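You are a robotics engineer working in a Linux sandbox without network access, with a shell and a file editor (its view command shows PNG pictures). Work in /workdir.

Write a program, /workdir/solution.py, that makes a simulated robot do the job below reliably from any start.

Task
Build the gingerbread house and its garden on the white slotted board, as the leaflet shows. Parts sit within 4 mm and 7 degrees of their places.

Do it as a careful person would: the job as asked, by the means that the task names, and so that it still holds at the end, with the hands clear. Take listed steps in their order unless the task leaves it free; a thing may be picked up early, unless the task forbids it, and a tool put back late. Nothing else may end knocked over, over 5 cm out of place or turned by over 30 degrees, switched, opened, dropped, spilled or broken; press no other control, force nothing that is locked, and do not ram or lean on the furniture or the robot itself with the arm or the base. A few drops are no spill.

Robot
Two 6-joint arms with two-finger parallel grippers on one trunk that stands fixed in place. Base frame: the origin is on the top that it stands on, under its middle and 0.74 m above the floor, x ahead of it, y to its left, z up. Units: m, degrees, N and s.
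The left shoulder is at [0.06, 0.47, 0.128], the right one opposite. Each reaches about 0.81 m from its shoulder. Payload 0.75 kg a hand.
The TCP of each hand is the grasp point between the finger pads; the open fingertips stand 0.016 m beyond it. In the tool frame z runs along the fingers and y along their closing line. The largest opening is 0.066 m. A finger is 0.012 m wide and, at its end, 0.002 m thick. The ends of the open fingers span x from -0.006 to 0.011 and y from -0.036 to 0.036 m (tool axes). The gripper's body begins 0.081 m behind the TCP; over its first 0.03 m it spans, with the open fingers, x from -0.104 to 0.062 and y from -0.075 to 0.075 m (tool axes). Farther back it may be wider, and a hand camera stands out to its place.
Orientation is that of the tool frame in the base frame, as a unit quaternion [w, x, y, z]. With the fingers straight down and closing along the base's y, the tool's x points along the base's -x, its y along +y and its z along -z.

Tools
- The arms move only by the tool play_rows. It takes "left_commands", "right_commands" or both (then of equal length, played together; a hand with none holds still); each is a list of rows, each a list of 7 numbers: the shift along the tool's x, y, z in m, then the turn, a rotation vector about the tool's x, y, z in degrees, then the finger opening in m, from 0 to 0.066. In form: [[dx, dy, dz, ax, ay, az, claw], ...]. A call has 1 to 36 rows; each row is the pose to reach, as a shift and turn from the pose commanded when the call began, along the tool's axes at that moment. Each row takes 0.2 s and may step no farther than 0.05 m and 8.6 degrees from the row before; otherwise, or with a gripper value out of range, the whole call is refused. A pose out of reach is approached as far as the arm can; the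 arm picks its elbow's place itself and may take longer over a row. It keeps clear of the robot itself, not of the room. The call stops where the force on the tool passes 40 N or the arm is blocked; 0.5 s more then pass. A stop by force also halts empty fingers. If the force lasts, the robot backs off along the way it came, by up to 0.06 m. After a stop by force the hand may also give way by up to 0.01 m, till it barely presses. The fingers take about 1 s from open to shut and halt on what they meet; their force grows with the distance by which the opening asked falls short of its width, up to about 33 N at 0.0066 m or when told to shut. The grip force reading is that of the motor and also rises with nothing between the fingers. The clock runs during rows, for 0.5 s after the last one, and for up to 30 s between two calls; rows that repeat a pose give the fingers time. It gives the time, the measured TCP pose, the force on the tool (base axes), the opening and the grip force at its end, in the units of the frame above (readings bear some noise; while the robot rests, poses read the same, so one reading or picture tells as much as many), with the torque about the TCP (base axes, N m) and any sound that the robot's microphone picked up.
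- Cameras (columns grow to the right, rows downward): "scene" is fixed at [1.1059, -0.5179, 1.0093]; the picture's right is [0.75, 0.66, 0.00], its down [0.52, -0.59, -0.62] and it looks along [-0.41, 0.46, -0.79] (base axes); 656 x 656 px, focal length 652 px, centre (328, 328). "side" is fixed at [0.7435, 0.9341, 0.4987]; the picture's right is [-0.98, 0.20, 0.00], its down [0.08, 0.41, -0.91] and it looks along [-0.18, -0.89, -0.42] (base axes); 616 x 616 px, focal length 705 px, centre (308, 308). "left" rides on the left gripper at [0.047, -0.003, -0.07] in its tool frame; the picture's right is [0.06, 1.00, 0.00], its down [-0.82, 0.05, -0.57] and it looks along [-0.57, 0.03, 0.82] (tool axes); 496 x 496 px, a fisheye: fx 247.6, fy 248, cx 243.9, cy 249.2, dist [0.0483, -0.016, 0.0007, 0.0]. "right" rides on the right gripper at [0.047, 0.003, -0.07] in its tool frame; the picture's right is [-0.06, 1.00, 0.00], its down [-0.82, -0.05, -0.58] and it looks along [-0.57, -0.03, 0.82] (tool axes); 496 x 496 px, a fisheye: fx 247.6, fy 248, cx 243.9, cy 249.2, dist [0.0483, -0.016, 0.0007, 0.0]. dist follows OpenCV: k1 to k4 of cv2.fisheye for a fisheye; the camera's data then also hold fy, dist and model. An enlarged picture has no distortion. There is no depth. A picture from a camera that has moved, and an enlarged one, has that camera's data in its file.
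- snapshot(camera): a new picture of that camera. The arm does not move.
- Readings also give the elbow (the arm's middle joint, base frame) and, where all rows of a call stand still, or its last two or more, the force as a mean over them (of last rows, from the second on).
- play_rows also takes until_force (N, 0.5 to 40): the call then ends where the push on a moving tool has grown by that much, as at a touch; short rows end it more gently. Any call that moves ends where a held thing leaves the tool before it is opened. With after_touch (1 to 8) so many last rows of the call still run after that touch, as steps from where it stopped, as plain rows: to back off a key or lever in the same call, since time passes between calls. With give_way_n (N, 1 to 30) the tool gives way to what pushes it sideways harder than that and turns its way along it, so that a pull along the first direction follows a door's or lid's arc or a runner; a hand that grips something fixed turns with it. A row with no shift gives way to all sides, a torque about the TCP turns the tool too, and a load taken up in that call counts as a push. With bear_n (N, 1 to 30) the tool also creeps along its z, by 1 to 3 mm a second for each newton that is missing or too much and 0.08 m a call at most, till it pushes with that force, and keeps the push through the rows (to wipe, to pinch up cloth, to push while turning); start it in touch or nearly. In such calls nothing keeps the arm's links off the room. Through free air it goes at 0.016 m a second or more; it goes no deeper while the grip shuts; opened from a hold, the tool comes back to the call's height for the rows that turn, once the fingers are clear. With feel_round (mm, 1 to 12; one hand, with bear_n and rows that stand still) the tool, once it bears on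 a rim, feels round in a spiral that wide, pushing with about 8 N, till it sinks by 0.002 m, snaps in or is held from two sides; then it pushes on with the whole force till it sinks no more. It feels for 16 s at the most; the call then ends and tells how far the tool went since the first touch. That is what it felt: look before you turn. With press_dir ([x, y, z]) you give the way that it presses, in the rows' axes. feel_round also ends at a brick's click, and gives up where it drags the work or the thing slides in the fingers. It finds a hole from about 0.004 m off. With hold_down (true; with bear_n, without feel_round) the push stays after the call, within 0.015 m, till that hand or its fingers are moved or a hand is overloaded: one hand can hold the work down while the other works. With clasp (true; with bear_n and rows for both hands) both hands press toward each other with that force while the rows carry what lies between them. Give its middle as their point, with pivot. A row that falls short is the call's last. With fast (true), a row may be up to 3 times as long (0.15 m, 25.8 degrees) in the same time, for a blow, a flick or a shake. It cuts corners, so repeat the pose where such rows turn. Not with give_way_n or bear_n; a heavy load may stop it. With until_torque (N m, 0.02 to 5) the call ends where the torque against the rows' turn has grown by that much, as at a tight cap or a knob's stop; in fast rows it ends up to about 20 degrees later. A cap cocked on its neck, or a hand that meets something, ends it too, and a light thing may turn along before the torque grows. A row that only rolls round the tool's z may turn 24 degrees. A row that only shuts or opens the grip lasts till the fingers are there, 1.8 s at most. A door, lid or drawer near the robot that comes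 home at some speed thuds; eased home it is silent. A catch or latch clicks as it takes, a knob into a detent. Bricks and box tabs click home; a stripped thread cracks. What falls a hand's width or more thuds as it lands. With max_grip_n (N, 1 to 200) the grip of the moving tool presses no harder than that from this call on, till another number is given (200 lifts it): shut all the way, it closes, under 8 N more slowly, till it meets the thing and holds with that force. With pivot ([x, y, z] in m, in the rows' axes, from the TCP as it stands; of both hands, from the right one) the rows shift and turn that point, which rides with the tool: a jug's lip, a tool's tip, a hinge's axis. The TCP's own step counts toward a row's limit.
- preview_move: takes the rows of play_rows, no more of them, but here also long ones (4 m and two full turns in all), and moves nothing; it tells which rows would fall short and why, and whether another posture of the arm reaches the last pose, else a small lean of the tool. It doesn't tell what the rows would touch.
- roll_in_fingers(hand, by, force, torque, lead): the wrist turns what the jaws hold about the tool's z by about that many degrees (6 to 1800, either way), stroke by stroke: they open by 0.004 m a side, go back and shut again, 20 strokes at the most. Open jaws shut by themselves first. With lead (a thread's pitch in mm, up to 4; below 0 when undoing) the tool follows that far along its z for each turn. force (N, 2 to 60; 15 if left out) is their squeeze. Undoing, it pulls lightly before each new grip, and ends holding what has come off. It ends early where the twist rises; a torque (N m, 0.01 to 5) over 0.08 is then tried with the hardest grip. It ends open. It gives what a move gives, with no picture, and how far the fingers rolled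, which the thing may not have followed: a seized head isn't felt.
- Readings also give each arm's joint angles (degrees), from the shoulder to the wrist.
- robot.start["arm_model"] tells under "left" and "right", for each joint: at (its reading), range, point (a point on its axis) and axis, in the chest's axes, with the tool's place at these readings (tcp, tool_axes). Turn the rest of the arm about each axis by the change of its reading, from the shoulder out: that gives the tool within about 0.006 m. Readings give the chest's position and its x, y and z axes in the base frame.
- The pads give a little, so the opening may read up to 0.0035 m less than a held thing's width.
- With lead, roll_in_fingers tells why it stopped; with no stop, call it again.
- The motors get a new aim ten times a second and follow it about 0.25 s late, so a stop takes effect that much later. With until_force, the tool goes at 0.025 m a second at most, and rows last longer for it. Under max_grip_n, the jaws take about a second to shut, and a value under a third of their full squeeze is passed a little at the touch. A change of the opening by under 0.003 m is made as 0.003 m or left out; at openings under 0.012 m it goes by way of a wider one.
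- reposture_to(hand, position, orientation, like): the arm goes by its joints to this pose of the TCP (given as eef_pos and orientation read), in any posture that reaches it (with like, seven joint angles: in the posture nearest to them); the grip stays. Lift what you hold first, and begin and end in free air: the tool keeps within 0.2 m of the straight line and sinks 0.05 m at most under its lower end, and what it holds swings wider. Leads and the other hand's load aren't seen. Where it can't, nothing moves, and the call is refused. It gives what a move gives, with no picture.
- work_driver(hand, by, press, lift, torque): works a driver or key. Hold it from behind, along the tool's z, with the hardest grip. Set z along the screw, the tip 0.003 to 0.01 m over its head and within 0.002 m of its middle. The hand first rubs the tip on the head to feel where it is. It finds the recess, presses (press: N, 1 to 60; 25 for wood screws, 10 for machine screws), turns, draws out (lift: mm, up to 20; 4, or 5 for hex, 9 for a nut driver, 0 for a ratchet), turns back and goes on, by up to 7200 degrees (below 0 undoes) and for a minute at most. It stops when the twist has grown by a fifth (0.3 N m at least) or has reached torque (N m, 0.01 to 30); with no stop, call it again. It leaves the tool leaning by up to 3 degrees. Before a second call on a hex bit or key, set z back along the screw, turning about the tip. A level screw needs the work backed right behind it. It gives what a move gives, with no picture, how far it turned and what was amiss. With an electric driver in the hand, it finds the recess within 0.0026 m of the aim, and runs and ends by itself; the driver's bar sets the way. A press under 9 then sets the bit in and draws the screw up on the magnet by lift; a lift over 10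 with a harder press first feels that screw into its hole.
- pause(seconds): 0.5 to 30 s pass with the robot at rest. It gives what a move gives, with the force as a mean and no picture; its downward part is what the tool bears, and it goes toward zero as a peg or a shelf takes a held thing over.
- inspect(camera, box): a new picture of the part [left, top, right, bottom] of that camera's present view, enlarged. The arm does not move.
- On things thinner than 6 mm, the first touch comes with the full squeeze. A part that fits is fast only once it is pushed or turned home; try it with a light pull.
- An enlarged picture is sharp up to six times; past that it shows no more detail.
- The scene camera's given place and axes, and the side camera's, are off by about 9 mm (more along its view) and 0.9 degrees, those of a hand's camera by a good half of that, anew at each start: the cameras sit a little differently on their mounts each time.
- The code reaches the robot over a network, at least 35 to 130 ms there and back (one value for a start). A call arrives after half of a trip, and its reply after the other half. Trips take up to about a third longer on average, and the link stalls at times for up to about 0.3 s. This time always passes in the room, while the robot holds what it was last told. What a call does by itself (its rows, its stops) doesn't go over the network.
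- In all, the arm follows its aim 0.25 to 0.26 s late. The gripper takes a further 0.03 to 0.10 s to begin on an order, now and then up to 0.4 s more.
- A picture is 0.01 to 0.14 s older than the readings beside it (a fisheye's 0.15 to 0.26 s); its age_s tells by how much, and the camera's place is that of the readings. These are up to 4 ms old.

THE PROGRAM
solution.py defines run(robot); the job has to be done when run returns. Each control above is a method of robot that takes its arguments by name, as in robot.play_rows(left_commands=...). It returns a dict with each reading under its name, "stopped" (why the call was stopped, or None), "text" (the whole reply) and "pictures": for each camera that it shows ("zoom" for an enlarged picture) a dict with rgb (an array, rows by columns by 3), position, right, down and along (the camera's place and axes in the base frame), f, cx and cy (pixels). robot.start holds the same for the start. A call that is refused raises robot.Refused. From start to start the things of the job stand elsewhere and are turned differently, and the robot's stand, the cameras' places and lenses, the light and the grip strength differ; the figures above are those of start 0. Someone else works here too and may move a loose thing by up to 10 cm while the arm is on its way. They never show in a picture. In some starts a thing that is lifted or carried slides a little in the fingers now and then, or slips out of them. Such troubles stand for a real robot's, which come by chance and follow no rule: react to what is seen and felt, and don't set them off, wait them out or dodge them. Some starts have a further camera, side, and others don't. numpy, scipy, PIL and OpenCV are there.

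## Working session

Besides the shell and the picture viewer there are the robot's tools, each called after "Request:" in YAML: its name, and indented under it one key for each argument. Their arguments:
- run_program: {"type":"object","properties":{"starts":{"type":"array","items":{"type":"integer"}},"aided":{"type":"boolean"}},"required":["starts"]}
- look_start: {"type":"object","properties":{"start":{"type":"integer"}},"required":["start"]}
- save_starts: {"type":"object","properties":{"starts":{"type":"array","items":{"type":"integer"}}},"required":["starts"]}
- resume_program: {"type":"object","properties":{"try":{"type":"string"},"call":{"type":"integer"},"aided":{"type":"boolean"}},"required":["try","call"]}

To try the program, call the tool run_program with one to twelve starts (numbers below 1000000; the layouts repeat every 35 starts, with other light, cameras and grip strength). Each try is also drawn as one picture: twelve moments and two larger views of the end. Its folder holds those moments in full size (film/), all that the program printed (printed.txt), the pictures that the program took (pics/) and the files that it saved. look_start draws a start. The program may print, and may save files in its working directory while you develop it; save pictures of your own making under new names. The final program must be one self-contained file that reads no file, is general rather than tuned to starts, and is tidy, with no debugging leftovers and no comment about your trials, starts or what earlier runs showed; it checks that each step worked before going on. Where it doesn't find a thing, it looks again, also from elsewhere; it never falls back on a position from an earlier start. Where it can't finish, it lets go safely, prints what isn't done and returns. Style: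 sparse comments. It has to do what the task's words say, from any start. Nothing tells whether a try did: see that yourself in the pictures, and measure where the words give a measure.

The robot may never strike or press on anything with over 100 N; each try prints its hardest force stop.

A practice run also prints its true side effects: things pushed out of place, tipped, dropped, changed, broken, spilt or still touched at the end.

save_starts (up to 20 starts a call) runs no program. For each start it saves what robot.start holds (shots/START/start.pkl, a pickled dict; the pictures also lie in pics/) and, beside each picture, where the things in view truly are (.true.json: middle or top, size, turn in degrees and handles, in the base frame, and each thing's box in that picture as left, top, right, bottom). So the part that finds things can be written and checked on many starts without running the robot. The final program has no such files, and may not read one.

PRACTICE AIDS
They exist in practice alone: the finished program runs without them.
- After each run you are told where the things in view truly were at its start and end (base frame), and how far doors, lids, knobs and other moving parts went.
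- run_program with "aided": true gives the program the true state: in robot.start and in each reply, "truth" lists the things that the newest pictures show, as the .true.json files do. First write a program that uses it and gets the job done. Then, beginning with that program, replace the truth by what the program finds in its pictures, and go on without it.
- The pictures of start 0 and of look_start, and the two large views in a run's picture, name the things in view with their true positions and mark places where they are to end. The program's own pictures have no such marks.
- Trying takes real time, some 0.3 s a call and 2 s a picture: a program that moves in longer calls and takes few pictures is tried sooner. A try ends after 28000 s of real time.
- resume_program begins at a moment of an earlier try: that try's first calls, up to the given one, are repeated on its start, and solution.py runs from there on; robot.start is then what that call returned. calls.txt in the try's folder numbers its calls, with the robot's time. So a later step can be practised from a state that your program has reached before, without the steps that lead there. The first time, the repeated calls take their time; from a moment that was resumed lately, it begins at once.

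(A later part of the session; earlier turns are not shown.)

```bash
        back = max(0, tool[:3, 2] @ tool[:3, 3] - (part.shape.corners @ tool[:3, 2]).min()) + 30
        back = next(b for b in (back, .7 * back, 25) if b == 25 or np.isfinite(strain(arm.joints(part.T @ tool @ shift(z=-b - 20)))))
        self.travel(arm, arm.joints(part.T @ tool @ shift(z=-back - 20)), gape(width))
        arm.move(part.T @ tool @ shift(z=-back))
        part.doubt(*(1, 1, .3, 1.5, .5, .5) if part.kind in TAB else (2, 2, 2, 3, 3, 3))
        fit = self.observe([self.glance(arm)], part)
        if not fit.sound or fit.share(part) < .3:
            raise Missing(part)
        arm.move(part.T @ tool @ shift(z=-14), part.T @ tool)
        arm.grip(0)
        log('  gripped', arm.width, arm.reply[arm.name + '_grasp_force'], tw(inv(part.T @ tool) @ arm.tool.T))  #D
        if not width - 4.5 < arm.width < width + 4:
            arm.grip(gape(width))
            arm.move(arm.tool.T @ shift(z=-back))
            raise Missing(part)
        error = to_twist(shift(*-PAD) @ inv(arm.tool.T) @ part.T @ tool @ shift(*PAD))
        part.parent, part.rel = arm.tool, about(PAD, from_twist(error * [1, 0, 1, 0, 1, 0])) @ inv(tool)
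        arm.held, part.cov = part, np.zeros((6, 6))
        arm.carry(shift(z=36) @ part.T)

    def hover(self, arm, pose):
        """Brings the held part to a pose, and measures there how it sits in the hand."""
        part = arm.held
        above = arm.joints(shift(z=22) @ pose() @ inv(part.rel))
        if apart(part.T, pose())[0] > 45:
            self.travel(arm, above if np.isfinite(strain(above)) else raised(arm, arm.joints(pose() @ inv(part.rel)), 22))
        arm.carry(pose())
        part.doubt(2, .2, 2.5, .7, 3, .7, frame=arm.tool.T @ shift(*PAD))
        return self.observe([self.glance(arm), self.zoom(part.centre, 170)], part)

    def release(self, arm, parent):
        part = arm.held
        arm.relax()
        part.attach(parent)
        arm.held = None
        arm.grip(gape(arm.width))
        arm.move(arm.tool.T @ shift(z=-18), arm.tool.T @ shift(z=-45))
        part.doubt(2, 2, 2, 2, 2, 2)
        return self.observe([self.glance(arm)], part)

    def lay(self, arm, base, seat):
        """Sets the held part down on the table or on top of a base."""
        def pose(height):
            return shift(z=height) @ (seat if base is None else base.T @ seat)

        part = arm.held
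        self.hover(arm, lambda: pose(14))
        arm.carry(pose(3), pace=5)
        arm.carry(pose(-2), pace=3, touching=True)
        self.release(arm, None)
        self.lodge(part)

    def slot_in(self, arm, base, seat, attempt):
        """Lowers one corner of the tab, slides it across until it drops into the slot, then brings the rest in."""
        part, half, depth = arm.held, TAB[arm.held.kind], base.shape.high[2] - seat[2, 3]
        S = base.T @ seat
        outward = np.sign((S[:3, 3] - arm.base[:3, 3]) @ S[:3, :3])
        sides = [clearance(part.shape, (S @ shift(0, 10 * s, depth + 12))[None], self.others(part), 10)[0] for s in (1, -1)]
        end, side = outward[0] * (-1) ** (attempt // 2), np.sign(sides[0] - sides[1] - .1 * outward[1] * (-1) ** attempt)
        lean, wide = min(rad(9), 3.5 / half), min(attempt, 2)

        def pose(inset, aside, height, k=1.):
            corner = shift(end * (half - inset), side * aside, depth + height)
            return base.T @ seat @ corner @ turn(1, end * lean * k) @ shift(-end * half)

        def corner():
            return apply(inv(base.T @ seat) @ part.T, (end * half, 0, 0)) - (end * half, 0, depth)

        self.hover(arm, lambda: pose(3, 10, 14))
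        arm.carry(pose(3 + wide, 2.5 + wide, 7), pose(3 + wide, 2.5 + wide, 2.5), pace=5)
        log('  above', corner(), end, side)  #D
        sweep = [pose(3 + wide, 2.5 + wide, -4), pose(3 + wide, -4 - wide, -5)] + [pose(3, 5 + wide, -7)] * (attempt > 0)
        arm.carry(*sweep, pose(3, 0, -7.5), pose(-3, 0, -10), pace=1.6, touching=True)
        log('  swept', corner(), arm.reply[arm.name + '_wrist_force'])  #D
        if corner()[2] < -4.5:
            aside = corner()[1] * side
            arm.carry(pose(-2, aside, -depth, 0), pose(0, aside, -depth - 7, 0), pace=4, touching=True)
            log('  pressed', corner(), arm.reply[arm.name + '_wrist_force'])  #D
            if corner()[2] < 3.5 - depth:
                return True
        arm.relax()
        arm.carry(shift(z=12 - corner()[2]) @ part.T)
        return False

    def sink_in(self, arm, base, seat, attempt):
        """Lowers the part straight into a place whose chamfers guide it, circling a little if it catches."""
        part = arm.held
        sunk = SUNK.get(part.kind, BOARD_TOP - FLOOR if base.kind == 'board' else 17)

        def pose(height, x=0., y=0.):
            return base.T @ seat @ shift(x, y, height)

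        def place():
            return (inv(base.T @ seat) @ part.T)[:3, 3]

        self.hover(arm, lambda: pose(sunk + 12))
        for _ in range(3):
            arm.carry(pose(sunk + 9), pose(sunk + 3), pace=4)
            log('  above', place(), tw(inv(base.T @ seat) @ part.T)[3:])  #D
            if norm(place()[:2]) < 1.2:
                break
        arm.carry(pose(sunk - 6), pace=2.5, touching=True)
        log('  touched', place(), arm.reply[arm.name + '_wrist_force'])  #D
        if place()[2] > sunk - 4:
            spiral = [pose(sunk - 6, .35 * a * np.cos(a), .35 * a * np.sin(a)) for a in np.arange(2, 14, .7)]
            arm.carry(*spiral, pose(sunk - 8), pace=2, touching=True)
            log('  circled', place(), arm.reply[arm.name + '_wrist_force'])  #D
        if place()[2] < sunk - 4:
            x, y, _ = place()
            arm.carry(pose(-4, x / 2, y / 2), pace=5, touching=True)
            log('  pressed', place(), arm.reply[arm.name + '_wrist_force'])  #D
            if place()[2] > 2:
                arm.carry(*[pose(-7, 3 * np.cos(a), 3 * np.sin(a)) for a in np.arange(0, 9, .9)], pose(-7), pace=3, touching=True)
                log('  wiggled', place(), arm.reply[arm.name + '_wrist_force'])  #D
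            if place()[2] < 3:
                return True
        arm.relax()
        arm.carry(shift(z=sunk + 10 - place()[2]) @ part.T)
        return False

    def roof_on(self, arm, base, seat, attempt):
        """Lays the roof on the gables a little too high, and slides it down to their lugs."""
        part, S = arm.held, base.T @ seat
        uphill = np.sign(S[2, 1])

        def pose(up, height):
            return base.T @ seat @ shift(0, uphill * up, height)

        self.hover(arm, lambda: pose(5, 20))
        arm.carry(pose(3.5, 9), pose(3.5, 4), pace=5)
        log('  above', tw(inv(base.T @ seat) @ part.T), uphill)  #D
        arm.carry(pose(3.5, -1.5), pose(-1.5, -2), pace=2, touching=True)
        log('  laid', tw(inv(base.T @ seat) @ part.T), arm.reply[arm.name + '_wrist_force'])  #D
        if apart(base.T @ seat, part.T)[0] < 4.5:
            return True
        arm.carry(pose(5, 20))
        return False

    def fit_in(self, arm, base, seat):
        """Puts the held part into its seat and lets go."""
        part = arm.held
        way = self.roof_on if part.kind == 'roof' else self.slot_in if part.kind in TAB and part.kind not in SUNK else self.sink_in
        if not any(way(arm, base, seat, attempt) for attempt in range(5)):
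            raise Interrupted('the %s does not go in' % part.kind)
        fit = self.release(arm, base)
        log('RESULT', part.kind, tw(inv(seat) @ part.rel), fit.share(part))  #D
        if fit.sound and fit.seen.get(part, 0) > 20 and fit.share(part) < .2:
            raise Missing(part)
EOF
cat > src/h_push.py <<'EOF'


# ---------------------------------------------------------------- sliding the board and the racks

def slid(base, contacts, strokes, steps=10):
    """The poses that a base goes through while each of these points on it is pushed along its stroke."""
    reach = .55 * np.sqrt(4 * np.prod(base.shape.high[:2]))
    centre, yaw, poses = np.tile(base.T[:2, 3], (len(contacts), 1)), np.full(len(contacts), yaw_of(base.T)), []
    for k in range(steps):
        r, d = contacts + strokes * (k + .5) / steps - centre - strokes / steps / 2, strokes / steps
        v = (reach ** 2 * d + r * np.sum(r * d, 1)[:, None]) / (reach ** 2 + np.sum(r * r, 1))[:, None]
        centre, yaw = centre + v, yaw + (r[:, 0] * v[:, 1] - r[:, 1] * v[:, 0]) / reach ** 2
        poses.append(turn(2, yaw))
        poses[-1][:, :2, 3] = centre
    return np.stack(poses, 1)


def miss(poses, goal):
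    turned = wrap(np.arctan2(poses[..., 1, 0], poses[..., 0, 0]) - yaw_of(goal))
    return np.hypot(norm(poses[..., :2, 3] - goal[:2, 3], axis=-1), 150 * turned)


@functools.lru_cache(None)
def nudges(top):
    """Poses of the shut hand that touch a side face of this height, which stands at x = 0 facing -x, and their costs."""
    tips = np.vstack([finger.edges[:, :3] for finger in FINGERS])
    tools, costs = [], []
    for forward, aside, roll in itertools.product((-15, 0, 15, 30, 45), (-35, -18, 0, 18, 35), (0, 90, 180, 270)):
        T = turn(0, rad(aside)) @ turn(1, rad(-forward)) @ turn(2, rad(roll)) @ DOWN
        T = shift(z=top / 2 - 1 - apply(T, tips)[:, 2].min()) @ T
        low = apply(T, tips)
        tools.append(shift(-low[low[:, 2] < top, 0].max(), -apply(T, PAD)[1]) @ T)
        costs.append(((forward - 15) / 30) ** 2 + (aside / 30) ** 2)
    return np.array(tools), np.array(costs)


class Pusher(Hands):
    """Slides the bases over the table with a fingertip."""

    def strokes(self, base, goal):
        """Straight pushes that bring the base near the goal, best first: cost, contact frame on the base, stroke."""
        half, rows = base.shape.high, []
        far = norm(goal[:2, 3] - base.T[:2, 3])
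        for k, along, slant, length in itertools.product(range(4), np.linspace(-.7, .7, 15), range(-27, 28, 3), (.85, 1, 1.15)):
            frame = turn(2, k * np.pi / 2) @ shift(-half[k % 2], along * half[1 - k % 2])
            stroke = (base.T @ frame @ turn(2, rad(slant)))[:2, 0] * max(far, 15) * length
            if stroke @ (goal[:2, 3] - base.T[:2, 3]) > 0:
                rows.append((abs(slant) / 10, frame, stroke))
        costs, frames, strokes = map(np.array, zip(*rows))
        poses = slid(base, (base.T @ frames)[:, :2, 3], strokes)
        costs = costs + miss(poses[:, -1], goal)
        fixed, chosen = self.named('leaflet', *[k for k in BASES if k != base.kind]), []
        lifted = shift(z=20)

        def gap(T):
            return min(clearance(base.shape, T, [b for b in fixed], 8, table=False))

        need = min(gap(base.T[None]) - 3, 4)
        for i in np.argsort(costs)[:600]:
            if costs[i] < miss(base.T, goal) - 3 and all(norm(frames[i, :2, 3] - c[1][:2, 3]) > 5 for c in chosen) and gap(poses[i]) > need:
                chosen.append((costs[i], frames[i], strokes[i]))
                if len(chosen) == 9:
                    break
        return chosen

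    def plan_push(self, base, goal):
        tools, costs = nudges(base.shape.high[2])
        riders = self.riders(base)
        bases = [b for b in self.named(*BASES) if b is not base]
        best = (np.inf,)
        for cost, frame, stroke in self.strokes(base, goal):
            for arm in self.arms.values():
                T = base.T @ frame @ shift(-2) @ tools
                ways = [T @ shift(z=-55)] + [shift(*stroke * k) @ T for k in (0, .35, .7, 1)] + [shift(*stroke, 45) @ T]
                q = arm.joints(np.stack(ways, 1))
                total = cost / 5 + costs + strain(q).max(1) + 20 * (np.ptp(q[..., 5], axis=1) > 3)
                order = np.argsort(total)[:40]
                order = order[total[order] < best[0]]
                if not len(order):
                    continue
                near = room(arm, q[order, :2].reshape(-1, 6), riders[:0] + [b for b in riders if b is not base], 0, 12, table=False).reshape(-1, 2).min(1)
                rest = room(arm, q[order].reshape(-1, 6), self.others(*riders, *bases), 0, 12, table=False).reshape(-1, 6).min(1)
                squeeze = room(arm, q[order, :2].reshape(-1, 6), bases, 0, 5).reshape(-1, 2).min(1)
                free = np.minimum(near, rest)
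                total = total[order] + np.where((free < 3) | (squeeze < -2.5), np.inf, ((12 - free) / 5) ** 2 + ((5 - squeeze) / 3) ** 2)
                if total.min() < best[0]:
                    best = total.min(), arm, frame, tools[order[total.argmin()]], stroke
        return best

    def push(self, base, arm, frame, tool, stroke):
        for other in self.arms.values():
            if other is not arm:
                self.withdraw(other)

        def start():
            return base.T @ frame @ shift(-2) @ tool

        self.travel(arm, arm.joints(start() @ shift(z=-55)), 0)
        arm.move(start() @ shift(z=-35))
        if not self.observe([self.glance(arm)]).sound:
            raise Interrupted('the %s is not to be seen' % base.kind)
        arm.move(start() @ shift(z=-15), start(), pace=7, touching=True)
        T, way = start(), np.r_[unit(stroke), 0]
        log('  at edge', arm.tool.T[:3, 3] - T[:3, 3], arm.reply[arm.name + '_wrist_force'])  #D
        try:
            arm.move(shift(*2 * way) @ T, pace=4, touching=True, force=4 * way)
            arm.move(shift(*stroke) @ shift(*2 * way) @ T, pace=9, touching=True, force=8 * way)
            log('  pushed', stroke, arm.tool.T[:3, 3] - T[:3, 3], arm.reply[arm.name + '_wrist_force'])  #D
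        finally:
            gone = (apply(arm.tool.T, PAD) - apply(T, PAD) - 2 * way)[:2]
            base.T = slid(base, (base.T @ frame)[None, :2, 3], gone[None])[0, -1]
            base.doubt(5, 5, 0, 0, 0, 2.5)
            arm.relax()
            T = shift(*-4 * way) @ arm.tool.T
            arm.move(T, shift(z=20) @ T, shift(z=45) @ T @ shift(z=-10))
            for _ in range(2):
                fit = self.observe([self.glance(arm), self.overview()], base)
                if fit.sound and fit.share(*self.riders(base)) > .55:
                    break
                base.doubt(20, 20, 0, 0, 0, 8)

    def in_the_way(self, base, goal):
        """The loose parts that lean on the base, or that it would run into."""
        way = np.array([blend(base.T, goal, k) for k in np.linspace(0, 1, 16)])
        found = []
        for part in self.things:
            if part.parent is None and part.kind not in BASES + ('leaflet',):
                free = clearance(base.shape, way, [part], 30, table=False)
                if free[0] < 2 or free.min() < min(14, free[0] - 3):
                    found.append(part)
            elif part.parent is base and part.kind in LOLLIPOPS and part.T[2, 2] < .9:
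                found.append(part)
        return found

    def stow(self, part):
        """Puts a loose part on its rack, where it rides along."""
        garden = part.kind in LOLLIPOPS
        arm, rack = self.arms['left' if garden else 'right'], self.named('garden rack' if garden else 'house rack')[0]
        self.withdraw(self.arms['right' if garden else 'left'])
        if garden:
            self.fit_in(arm, rack, self.fetch(arm, part, rack, np.array(self.seats(rack, part.kind))))
            return
        seats = np.array([at(x, y, RACK_TOP, a) for x in range(25, 126, 20) for y in range(-110, 111, 20) for a in range(0, 180, 30)])
        free = clearance(part.shape, rack.T @ seats, self.others(part, rack), 25, table=False)
        overhang = (np.abs(apply(seats, part.shape.corners)[..., :2]) - rack.shape.high[:2]).max((1, 2))
        merit = np.where(free > 4, free - np.maximum(overhang, 0), -np.inf)
        seats = seats[np.argsort(-merit)[:min(40, np.isfinite(merit).sum())]]
        self.lay(arm, rack, self.fetch(arm, part, rack, seats))

    def slide(self, base, goal, within):
        """Clears the way and pushes the base to the goal."""
        for _ in range(7):
            if miss(base.T, goal) < within:
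                return
            far = norm(goal[:2, 3] - base.T[:2, 3])
            for part in self.in_the_way(base, goal):
                self.persist(self.stow, part)
            for count in range(int(far / 220) + 1, int(far / 60) + 2):
                cost, *push = self.plan_push(base, blend(base.T, goal, 1 / count))
                if cost < 12:
                    break
            log('PUSH', base.kind, tw(base.T), 'to', tw(goal), cost, push and (push[0].name, push[1][:2, 3], tw(push[2] @ DOWN)[3:], push[3]))  #D
            if cost == np.inf:
                return
            self.push(base, *push)
EOF
cat > src/i_job.py <<'EOF'


# ---------------------------------------------------------------- the job

class Job(Pusher):
    """Goes through the leaflet's steps. Neither arm reaches the whole board, so the board is slid to each in turn."""

    def persist(self, action, *args):
        return action(*args)

    def bench(self, arm, steps):
        """The nearest place for the board at which this arm can do these steps."""
        board, leaflet = self.named('board')[0], self.named('leaflet')
        x0, y0 = board.T[:2, 3]
        best = (np.inf, None)
        for y in arm.side * np.arange(110, 251, 20):
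            xs = np.arange(max(425, x0 - .45 * abs(y - y0)), 560, 5)
            for x in xs:
                T = shift(x, y) @ turn(2, self.home[board][1])
                way = np.array([blend(board.T, T, k) for k in np.linspace(.3, 1, 8)])
                if clearance(board.shape, way, leaflet, 20, table=False).min() > 12:
                    break
            things, worst = [Body('board', T)] + leaflet + [Body(k, T @ S) for k, S in STEPS], 0
            for i in steps:
                kind, S = STEPS[i]
                tools, widths, costs = grasps(kind)
                stance = Stance(arm, T @ S @ symmetries(kind), tools, widths, things[:i + 1 + len(leaflet)], SUNK.get(kind, 14) + 25)
                worst = max(worst, choose(np.where(tools[:, 2, 2] < -.6, costs, np.inf), stance)[0])
                if worst == np.inf:
                    break
            best = min(best, (min(worst, 99) - abs(y) / 1000, T), key=lambda b: b[0])
            if worst < 4.2:
                break
        log('bench', arm.name, best[0], tw(best[1]))  #D
        return best[1]

    def make_room(self, arm, rack, bench):
        """Slides the rack outwards until the board has room at its bench."""
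        board = self.named('board')[0]
        edge = (apply(bench, board.shape.corners)[:, 1] * arm.side).max()
        dy = arm.side * max(edge + 28 + rack.shape.high[1] - arm.side * rack.T[1, 3], 0)
        x = np.clip(465, rack.T[0, 3] - .4 * abs(dy), rack.T[0, 3] + .2 * abs(dy))
        self.slide(rack, at(x, rack.T[1, 3] + dy, 0, np.degrees(yaw_of(rack.T)) * .3), 12)

    def build(self, arm, steps):
        board = self.named('board')[0]
        self.withdraw(self.arms['left' if arm.side < 0 else 'right'])
        for i in steps:
            kind, seat = STEPS[i]
            parts = [p for p in self.named(kind) if p not in self.built.values()]
            part = min(parts, key=lambda p: self.plan(arm, p, (board.T @ seat)[None])[0]) if len(parts) > 1 else parts[0]
            seat = self.fetch(arm, part, board, seat[None])
            self.fit_in(arm, board, seat)
            part.rel, self.built[i] = seat, part
            checkpoint(self, 'step%d' % i)  #D

    def work(self):
        right, left = self.arms['right'], self.arms['left']
        if not self.things:
            self.survey()
            self.built = {}
            self.home = {b: (b.T, yaw_of(b.T)) for b in self.named(*BASES)}
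            checkpoint(self, 'survey')  #D
        board, house, garden = [self.named(k)[0] for k in BASES]
        if 0 not in self.built:
            bench = self.bench(right, range(9))
            self.make_room(left, garden, self.bench(left, range(9, 20)))
            self.make_room(right, house, bench)
            self.slide(board, bench, 12)
            checkpoint(self, 'house')  #D
        self.build(right, [i for i in range(9) if i not in self.built])
        if 9 not in self.built:
            bench = self.bench(left, range(9, 20))
            self.make_room(left, garden, bench)
            self.slide(board, bench, 12)
            checkpoint(self, 'garden')  #D
        self.build(left, [i for i in range(9, 20) if i not in self.built])
        for base in (board, house, garden):
            self.slide(base, self.home[base][0], 20)
        for arm in self.arms.values():
            self.withdraw(arm)
EOF
python - <<'EOF'
import sys; sys.path.insert(0,'/workdir')
from ed import *
sub('src/e_plan.py','def clearance(shape, poses, others, cap):','def clearance(shape, poses, others, cap, table=True):',
'least = np.minimum(apply(poses, shape.corners)[..., 2].min(1), cap)','least = np.minimum(apply(poses, shape.corners)[..., 2].min(1), cap) if table else np.full(len(poses), float(cap))',
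'opening, cap, load=None):','opening, cap, load=None, table=True):','others, cap + need) - need','others, cap + need, table) - need')
sub('src/d_arm.py','def chain(q','''class Missing(Interrupted):
    """A part is not where it was thought to be."""


def chain(q''')
sub('src/f_world.py',"""        self.travel(arm, rad([35 * arm.side, -12, 100, 0, 85, 0]))""","""        rest = rad([35 * arm.side, -12, 100, 0, 85, 0])
        if np.abs(arm.q - rest).max() > rad(5):
            self.travel(arm, rest)""")
sub('src/g_hands.py',"clearance(part.shape, poses, self.others(part), 20) > -.1","clearance(part.shape, poses, self.others(part), 20, table=False) > 12")
sub('src/h_push.py',"        lifted = shift(z=20)\n","","[b for b in fixed]","fixed","riders[:0] + [b for b in riders","[b for b in riders")
open('/workdir/src/z_debug.txt','a').write('''

class Counter:
    """Counts the calls, as calls.txt does."""

    def __init__(self, robot, n=0):
        self.robot, self.start, self.Refused, self.n = robot, robot.start, robot.Refused, n

    def __getattr__(self, name):
        def call(**k):
            self.n += 1
            return getattr(self.robot, name)(**k)
        return call


class _P(pickle.Pickler):
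    def persistent_id(self, o):
        if isinstance(o, Counter): return ('robot', 0)
        if isinstance(o, Shape): return ('shape', (list(SHAPES.values()) + FINGERS + PALM + LINKS).index(o))
        if isinstance(o, type) and o.__name__ in ('Body', 'Arm', 'View'): return ('class', o.__name__)


def checkpoint(job, name):
    if not _LOG['save']:
        return
    log('CHECKPOINT', name, 'call', job.robot.n)
    job.whole.maps = {}
    state = dict(job.__dict__); whole = state.pop('whole')
    state['lens'] = dict(f=whole.f[0], cx=whole.c[0] + .5, cy=whole.c[1] + .5, size=whole.size)
    replies = {a: a.reply for a in job.arms.values()}
    for a in replies: a.reply = {k: v for k, v in a.reply.items() if k != 'pictures'}
    _P(open('cp_%s.pkl' % name, 'wb')).dump((job.robot.n, state))


def restore(robot, path):
    class U(pickle.Unpickler):
        def persistent_load(self, i):
            return robot if i[0] == 'robot' else globals()[i[1]] if i[0] == 'class' else (list(SHAPES.values()) + FINGERS + PALM + LINKS)[i[1]]
    robot.n, state = U(open(path, 'rb')).load()
    job = Job.__new__(Job); lens = state.pop('lens'); job.__dict__.update(state)
    job.whole = View(dict(rgb=np.zeros((*lens['size'][::-1], 3)), **lens), job.scene)
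    return job
''')
EOF
cat > x3.py <<'EOF'
RESUME = None


def run(robot):
    try:
        robot = Counter(robot)
        job = restore(robot, RESUME) if RESUME else Job(robot)
        job.work()
    except Exception:
        log(traceback.format_exc()); print(traceback.format_exc()[-300:])
EOF
cat > sim.py <<'EOF'
# kinematic dry run: sim.py START | checkpoint.pkl
from dev import *
class Fake:
    class Refused(Exception): pass
    def __init__(s,n): s.start=start(n)
def perfect(job):
    rows=[0]
    class F:
        sound=True; seen={}
        def share(s,*a): return 1.
    job.observe=lambda *a:F(); job.glance=job.overview=job.zoom=lambda *a:None
    for arm in job.arms.values():
        def follow(path,opening=None,touching=False,force=None,arm=arm):
            if not touching:
                c=room(arm,np.array(path),job.others(arm.held),arm.width if opening is None else opening,5,arm.held)[3:]
                if len(c) and c.min()<0: print('      TOUCH %.1f'%c.min(),c.argmin(),len(c),traceback.extract_stack()[-3].name)
            rows[0]+=len(path); arm.locate(np.array(path[-1])); arm.aim=arm.q
            if opening is not None: arm.opening=opening; arm.width=arm.width if arm.held else opening
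        def grip(o,arm=arm,**k): arm.width=o if o else sys._getframe(1).f_locals.get('width',0); arm.opening=o
        arm.follow=follow; arm.grip=grip; arm.in_step=True
    return rows
_log=log
def log(*a,level=1):
    if level==1 and str(a[0])[:2]!='  ' and a[0]!='RESULT' or a[0]=='  detour': _log(*a)
for a in sys.argv[1:]:
    print('=====',a)
    if a.isdigit():
        job=Job(Fake(int(a))); B=job.things=true_world(int(a)); B.append(Body('leaflet',at(min(300,B[0].T[0,3]-160),0)))
        h,g=[job.named(k)[0] for k in RACK_SEATS]
        B+=[Body('roof',h.T@at(90,-70,14,70),h),Body('roof',h.T@at(110,80,14,10),h),Body('chimney',h.T@at(20,-40,14,30),h),Body('blue lollipop',g.T@at(-26,0,5),g),
            Body('red lollipop',g.T@at(0,170,2.7,100)@turn(1,rad(81))),Body('green lollipop',g.T@at(-130,0,2.7,10)@turn(1,rad(-81)))]
        job.built={}; job.home={b:(b.T,yaw_of(b.T)) for b in job.named(*BASES)}
    else: job=restore(Counter(Fake(0)),a)
    rows=perfect(job)
    try: job.work()
    except Exception: print(traceback.format_exc()[-700:])
    print('rows',rows,[round(float(miss(b.T,job.home[b][0]))) for b in job.home])
EOF
python sim.py 5 | cut -c1-220
```

```text
===== 5
   3  bench right 3.41 [ 435.5 -170.     0.     0.     0.    90. ]
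  19  bench left 3.74 [453.5 210.    0.    0.    0.   90. ]
  20 #   route [0] 2.00
  20  FETCH red lollipop 1.73 [ 0.  0. 51.] tilt 30.00
  20 #   route [1] 2.00
  20    gripped 21.80 0.00 [-0. -0.  0.  0. -0. -0.]
  20 #   route [3] 2.00
  20    above [ 0.  0. 20.] [ 0. -0. -0.]
  20    touched [ 0. -0. 11.] [0.1, 0.5, 0.5]
  20    pressed [ 0.  0. -4.] [0.1, 0.5, 0.5]
  20  RESULT red lollipop [ 0. -0. -4.  0. -0. -0.] 1.00
  21  FETCH green lollipop 2.46 [ 0.  0. 51.] tilt 70.00
  21 #   route [2] 2.00
  21    gripped 21.80 0.00 [-0. -0.  0.  0. -0.  0.]
  21 #   route [3] 2.00
  21    above [ 0.  0. 20.] [ 0.  0. -0.]
  21    touched [ 0. -0. 11.] [0.1, 0.5, 0.5]
  21    pressed [ 0. -0. -4.] [0.1, 0.5, 0.5]
  21  RESULT green lollipop [ 0. -0. -4.  0.  0.  0.] 1.00
  21  PUSH garden rack [520. 330.   0.   0.   0.   0.] to [465. 493.   0.   0.   0.   0.] 1.95 ('left', array([  44., -120.]), array([  22.9,  -27.6, -174. ]), array([-53.16, 163.61]))
  22 #   route [4] 2.00
  22    at edge [-0.  0.  0.] [0.1, 0.5, 0.5]
  22    pushed [-53.16 163.61] [-53.78 165.51  -0.  ] [0.1, 0.5, 0.5]
  22  PUSH house rack [ 507.9 -268.2    0.     0.     0.     5.2] to [ 465.  -473.     0.     0.     0.     1.6] 3.14 ('right', array([ 40.5, 140. ]), array([ 25.9,   2.4, -91. ]), array([ -35.63, -206.17]))
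  22 #   route [1] 2.00
  22 #   route [0] 0.14
  22    at edge [0. 0. 0.] [0.1, 0.4, 0.1]
  22    pushed [ -35.63 -206.17] [ -35.97 -208.14    0.  ] [0.1, 0.4, 0.1]
  22  PUSH board [530.  40.   0.   0.   0.  90.] to [ 435.5 -170.     0.     0.     0.    90. ] 0.94 ('left', array([135., -60.]), array([-22.9, -27.6, 174. ]), array([ -46.83, -105.19]))
  22 #   route [1] 2.00
  22 #   route [0] 2.00
  22    at edge [-0. -0. -0.] [0.1, 0.5, 0.5]
  22    pushed [ -46.83 -105.19] [ -47.65 -107.01    0.  ] [0.1, 0.5, 0.5]
  22  PUSH board [483.2 -65.2   0.    0.    0.   90. ] to [ 435.5 -170.     0.     0.     0.    90. ] 1.35 ('left', array([135., -60.]), array([-44.9, -26.5, 167.4]), array([ -46.8 , -105.21]))
  22 #   route [0] 2.00
  22    at edge [ 0.  0. -0.] [0.1, 0.5, 0.5]
  22    pushed [ -46.8  -105.21] [ -47.61 -107.03   -0.  ] [0.1, 0.5, 0.5]
  22 #   route [0] 2.00
  23  FETCH wall 0.00 [ 0.  0. 51.] tilt 0.00
  23 #   route [0] 2.00
  23    gripped 8 0.10 [ 0. -0. -0. -0. -0.  0.]
  23 #   route [3] 2.00
  23    above [3.  2.5 2.5] -1.00 1.00
  23    swept [ -3.  -0. -10.] [0.1, 0.4, 0.1]
  23    pressed [ -0.  -0. -21.] [0.1, 0.4, 0.1]
  23  RESULT wall [-0. -0. -7. -0.  0.  0.] 1.00
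  23  FETCH wall 0.02 [ 0.  0. 51.] tilt 0.00
  23 #   route [0] 1.53
  23    gripped 8 0.10 [ 0.  0.  0. -0.  0. -0.]
  23 #   route [3] 2.00
  23    above [3.  2.5 2.5] -1.00 1.00
  23    swept [ -3.  -0. -10.] [0.1, 0.4, 0.1]
  23    pressed [ -0.  -0. -21.] [0.1, 0.4, 0.1]
  23  RESULT wall [-0. -0. -7. -0.  0. -0.] 1.00
  24  FETCH gable 0.02 [ 0.  0. 52.] tilt 0.00
  24 #   route [0] 2.00
  24    gripped 8 0.10 [ 0. -0.  0.  0. -0. -0.]
  24 #   route [3] -5.10
  24    above [-3.   2.5  2.5] 1.00 1.00
  24    swept [  3.  -0. -10.] [0.1, 0.4, 0.1]
  24    pressed [  0.   0. -21.] [0.1, 0.4, 0.1]
  24  RESULT gable [ 0.  0. -7. -0.  0.  0.] 1.00
  24  FETCH gable 0.02 [ 0.  0. 52.] tilt 0.00
  24 #   route [1] -3.65
  24    gripped 8 0.10 [ 0.  0. -0. -0. -0. -0.]
  24 #   route [1] -1.94
  25    above [3.  2.5 2.5] -1.00 1.00
  25    swept [ -3.  -0. -10.] [0.1, 0.4, 0.1]
  25    pressed [  0.  -0. -21.] [0.1, 0.4, 0.1]
  25  RESULT gable [ 0. -0. -7.  0. -0. -0.] 1.00
  25  FETCH door 3.70 [ 0.   1.5 38. ] tilt 18.00
  26 #   route [2] -2.68
  26    gripped 28 0.10 [ 0.  0. -0.  0.  0.  0.]
  26 #   route [7] -3.56
  26    above [3.  2.5 2.5] -1.00 1.00
  26    swept [ -3.  -0. -10.] [0.1, 0.4, 0.1]
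  26    pressed [ -0.  -0. -21.] [0.1, 0.4, 0.1]
  26  RESULT door [-0. -0. -7.  0.  0.  0.] 1.00
  27  FETCH roof 2.41 [ 0. -0. 15.] tilt 20.00
  27 #   route [8] -0.37
  27    gripped 22 0.10 [ 0. -0.  0.  0.  0. -0.]
  27 #   route [2] 1.37
  27    above [ 0.   3.5  4.   0.   0.  -0. ] 1.00
  27    laid [ 0.  -1.5 -2.  -0.   0.   0. ] [0.1, 0.4, 0.1]
  27  RESULT roof [ 0.  -1.5 -2.  -0.   0.   0. ] 1.00
  27  FETCH roof 1.00 [ 0.  0. 15.] tilt 0.00
  27 #   route [2] 2.00
  28    gripped 22 0.10 [0. 0. 0. 0. 0. 0.]
  28 #   route [1] 2.00
  28    above [ 0.   3.5  4.  -0.  -0.   0. ] 1.00
  28    laid [ 0.  -1.5 -2.  -0.  -0.   0. ] [0.1, 0.4, 0.1]
  28  RESULT roof [ 0.  -1.5 -2.  -0.  -0.   0. ] 1.00
  28  FETCH ridge 1.58 [18.  0. 36.] tilt 0.00
  28 #   route [0] 2.00
  28    gripped 8 0.10 [ 0.  0.  0. -0.  0. -0.]
  28 #   route [1] 2.00
  28    above [ 0. -0. 27.] [-0.  0. -0.]
  28    touched [ 0. -0. 18.] [0.1, 0.4, 0.1]
  28    pressed [-0.  0. -4.] [0.1, 0.4, 0.1]
  28  RESULT ridge [-0.  0. -4.  0. -0.  0.] 1.00
  29  FETCH chimney 0.12 [ 0.  0. 21.] tilt 0.00
  29 #   route [1] 2.00
  29    gripped 23 0.10 [-0.  0. -0.  0. -0. -0.]
  29 #   route [1] 2.00
  29    above [-0.  0. 16.] [ 0. -0.  0.]
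  29    touched [-0.  0.  7.] [0.1, 0.4, 0.1]
  29    pressed [-0. -0. -4.] [0.1, 0.4, 0.1]
  29  RESULT chimney [-0. -0. -4. -0.  0.  0.] 1.00
  46  bench left 3.88 [425. 170.   0.   0.   0.  90.]
  46  PUSH board [ 436.5 -170.4    0.     0.     0.    90. ] to [425. 170.   0.   0.   0.  90.] 1.12 ('right', array([-135.,    0.]), array([  0., -15.,   0.]), array([ -0.12, 170.31]))
  46 #   route [1] 2.00
  46    at edge [ 0. -0.  0.] [0.1, 0.4, 0.1]
  46    pushed [ -0.12 170.31] [ -0.12 172.31   0.  ] [0.1, 0.4, 0.1]
  46  PUSH board [436.3  -0.1   0.    0.    0.   90. ] to [425. 170.   0.   0.   0.  90.] 0.93 ('right', array([-135.,  -10.]), array([-46.6,  -0. , 173.9]), array([ -9.05, 170.26]))
  46 #   route [0] 2.00
  46    at edge [ 0.  0. -0.] [0.1, 0.4, 0.1]
  46    pushed [ -9.05 170.26] [ -9.15 172.26   0.  ] [0.1, 0.4, 0.1]
  47 #   route [0] 2.00
  47  FETCH notched tree 0.28 [ 0.   0.  42.5] tilt 0.00
  47 #   route [0] 2.00
  47    gripped 8 0.00 [-0.  0. -0. -0. -0. -0.]
  47 #   route [0] 2.00
  47    above [-3.  -2.5  2.5] 1.00 -1.00
  47    swept [  3.   0. -10.] [0.1, 0.5, 0.5]
  47    pressed [  0.   0. -21.] [0.1, 0.5, 0.5]
  47  RESULT notched tree [ 0.  0. -7. -0.  0. -0.] 1.00
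  49  FETCH pointed tree 2.65 [-18.   0.  36.] tilt 10.00
  49 #   route [1] 0.44
  49    gripped 8 0.00 [ 0.  0. -0. -0. -0. -0.]
  49 #   route [1] 2.00
  49    above [ 0. -0. 73.] [-0. -0.  0.]
  49    touched [-0. -0. 64.] [0.1, 0.5, 0.5]
  49    pressed [ 0. -0. -4.] [0.1, 0.5, 0.5]
  49  RESULT pointed tree [ 0.  0. -4. -0. -0. -0.] 1.00
  49  FETCH snowman 0.04 [ 0.  0. 48.] tilt 0.00
  49 #   route [0] 2.00
  49    gripped 8 0.00 [-0. -0.  0. -0.  0.  0.]
  49 #   route [2] 0.77
  49    above [3.  2.5 2.5] -1.00 1.00
  49    swept [ -3.   0. -10.] [0.1, 0.5, 0.5]
  49    pressed [  0.   0. -21.] [0.1, 0.5, 0.5]
  49  RESULT snowman [ 0.  0. -7. -0.  0. -0.] 1.00
  50  FETCH man 1.01 [ 6.   0.  45.2] tilt 20.00
  50 #   route [1] 2.00
  50    gripped 8 0.00 [ 0. -0.  0. -0.  0.  0.]
  50 #   route [5] 1.00
  50    above [ 3.  -2.5  2.5] -1.00 -1.00
  50    swept [ -3.  -0. -10.] [0.1, 0.5, 0.5]
  50    pressed [  0.   0. -21.] [0.1, 0.5, 0.5]
  50  RESULT man [ 0.  0. -7.  0.  0. -0.] 1.00
  52  FETCH blue lollipop 0.04 [ 0.  0. 51.] tilt 0.00
  52 #   route [1] 2.00
  52    gripped 21.80 0.00 [-0.  0.  0. -0.  0. -0.]
  52 #   route [6] 1.82
  52    above [-0. -0. 17.] [-0.  0. -0.]
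  52    touched [ 0. -0.  8.] [0.1, 0.5, 0.5]
  52    pressed [-0. -0. -4.] [0.1, 0.5, 0.5]
  52  RESULT blue lollipop [-0. -0. -4. -0.  0.  0.] 1.00
  54  FETCH red lollipop 3.19 [ 0.  0. 51.] tilt 60.00
  54 #   route [4] -2.98
  54    gripped 21.80 0.00 [ 0.  0. -0. -0.  0.  0.]
  55 #   route [1] 1.12
  55    above [-0.  0. 17.] [-0. -0. -0.]
  55    touched [-0.  0.  8.] [0.1, 0.5, 0.5]
  55    pressed [ 0.  0. -4.] [0.1, 0.5, 0.5]
  55  RESULT red lollipop [ 0.  0. -4. -0.  0.  0.] 1.00
  57  FETCH green lollipop 0.63 [ 0.  0. 51.] tilt 10.00
  57 #   route [2] 2.00
  57    gripped 21.80 0.00 [ 0.  0.  0. -0. -0. -0.]
  57 #   route [6] 0.14
  57    above [ 0.  0. 17.] [0. 0. 0.]
  57    touched [ 0. -0.  8.] [0.1, 0.5, 0.5]
  57    pressed [ 0.  0. -4.] [0.1, 0.5, 0.5]
  57  RESULT green lollipop [ 0. -0. -4. -0. -0. -0.] 1.00
  61  FETCH fence 2.71 [ 6. -0. 32.] tilt 10.00
  61 #   route [0] 2.00
  61    gripped 8 0.00 [ 0.  0.  0. -0. -0. -0.]
  61 #   route [8] -5.29
      TOUCH -3.8 36 38 hover
ose(3 + wide, 2.5 + wide, 7), pose(3 + wide, 2.5 + wide, 2.5), pace=5)
    ~~~~~~~~~^^^^^^^^^^^^^^^^^^^^^^^^^^^^^^^^^^^^^^^^^^^^^^^^^^^^^^^^^^^^^^^^^^^^^^^^
  File "/workdir/all.py", line 1005, in carry
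    self.move(*[T @ inv(self.held.rel) for T in poses], **options)
    ~~~~~~~~~^^^^^^^^^^^^^^^^^^^^^^^^^^^^^^^^^^^^^^^^^^^^^^^^^^^^^
  File "/workdir/all.py", line 1001, in move
    self.follow(self.timed(self.straight(self.aim if touching else self.q, poses), pace), touching=touching, **options)
                           ~~~~~~~~~~~~~^^^^^^^^^^^^^^^^^^^^^^^^^^^^^^^^^^^^^^^^^
  File "/workdir/all.py", line 997, in straight
    raise Interrupted('out of reach')
dev.Interrupted: out of reach

rows [2561] [167, 209, 172]
```

```bash
cd /workdir && ls && wc -l src/*
```

```text
all.py
armdata.pkl
build.py
colours.npy
dev.py
e1.py
e2.py
e3.py
e4.py
ed.py
feas.py
fric.pkl
geo1
geo2
geo3
handeye.pkl
lagfit.py
lib0.py
log.txt
mock.py
mont.py
pics
rect.py
rect2.py
rect3.py
runs
shots
show.py
sim.py
solution.py
src
start0
t1.py
t10.py
t11.py
t12.py
t13.py
t14.py
t15.py
t16.py
t17.py
t2.py
t3.py
t4.py
t5.py
t6.py
t7.py
t8.py
t9.py
top.py
truth.py
v
world0.pkl
world10.pkl
world3.pkl
world7.pkl
x1.py
x2.py
x3.py
  331 src/a_geom.py
  309 src/b_vision.py
  143 src/c_find.py
  246 src/d_arm.py
  134 src/e_plan.py
  188 src/f_world.py
  219 src/g_hands.py
  164 src/h_push.py
   81 src/i_job.py
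   81 src/z_debug.txt
 1896 total
```

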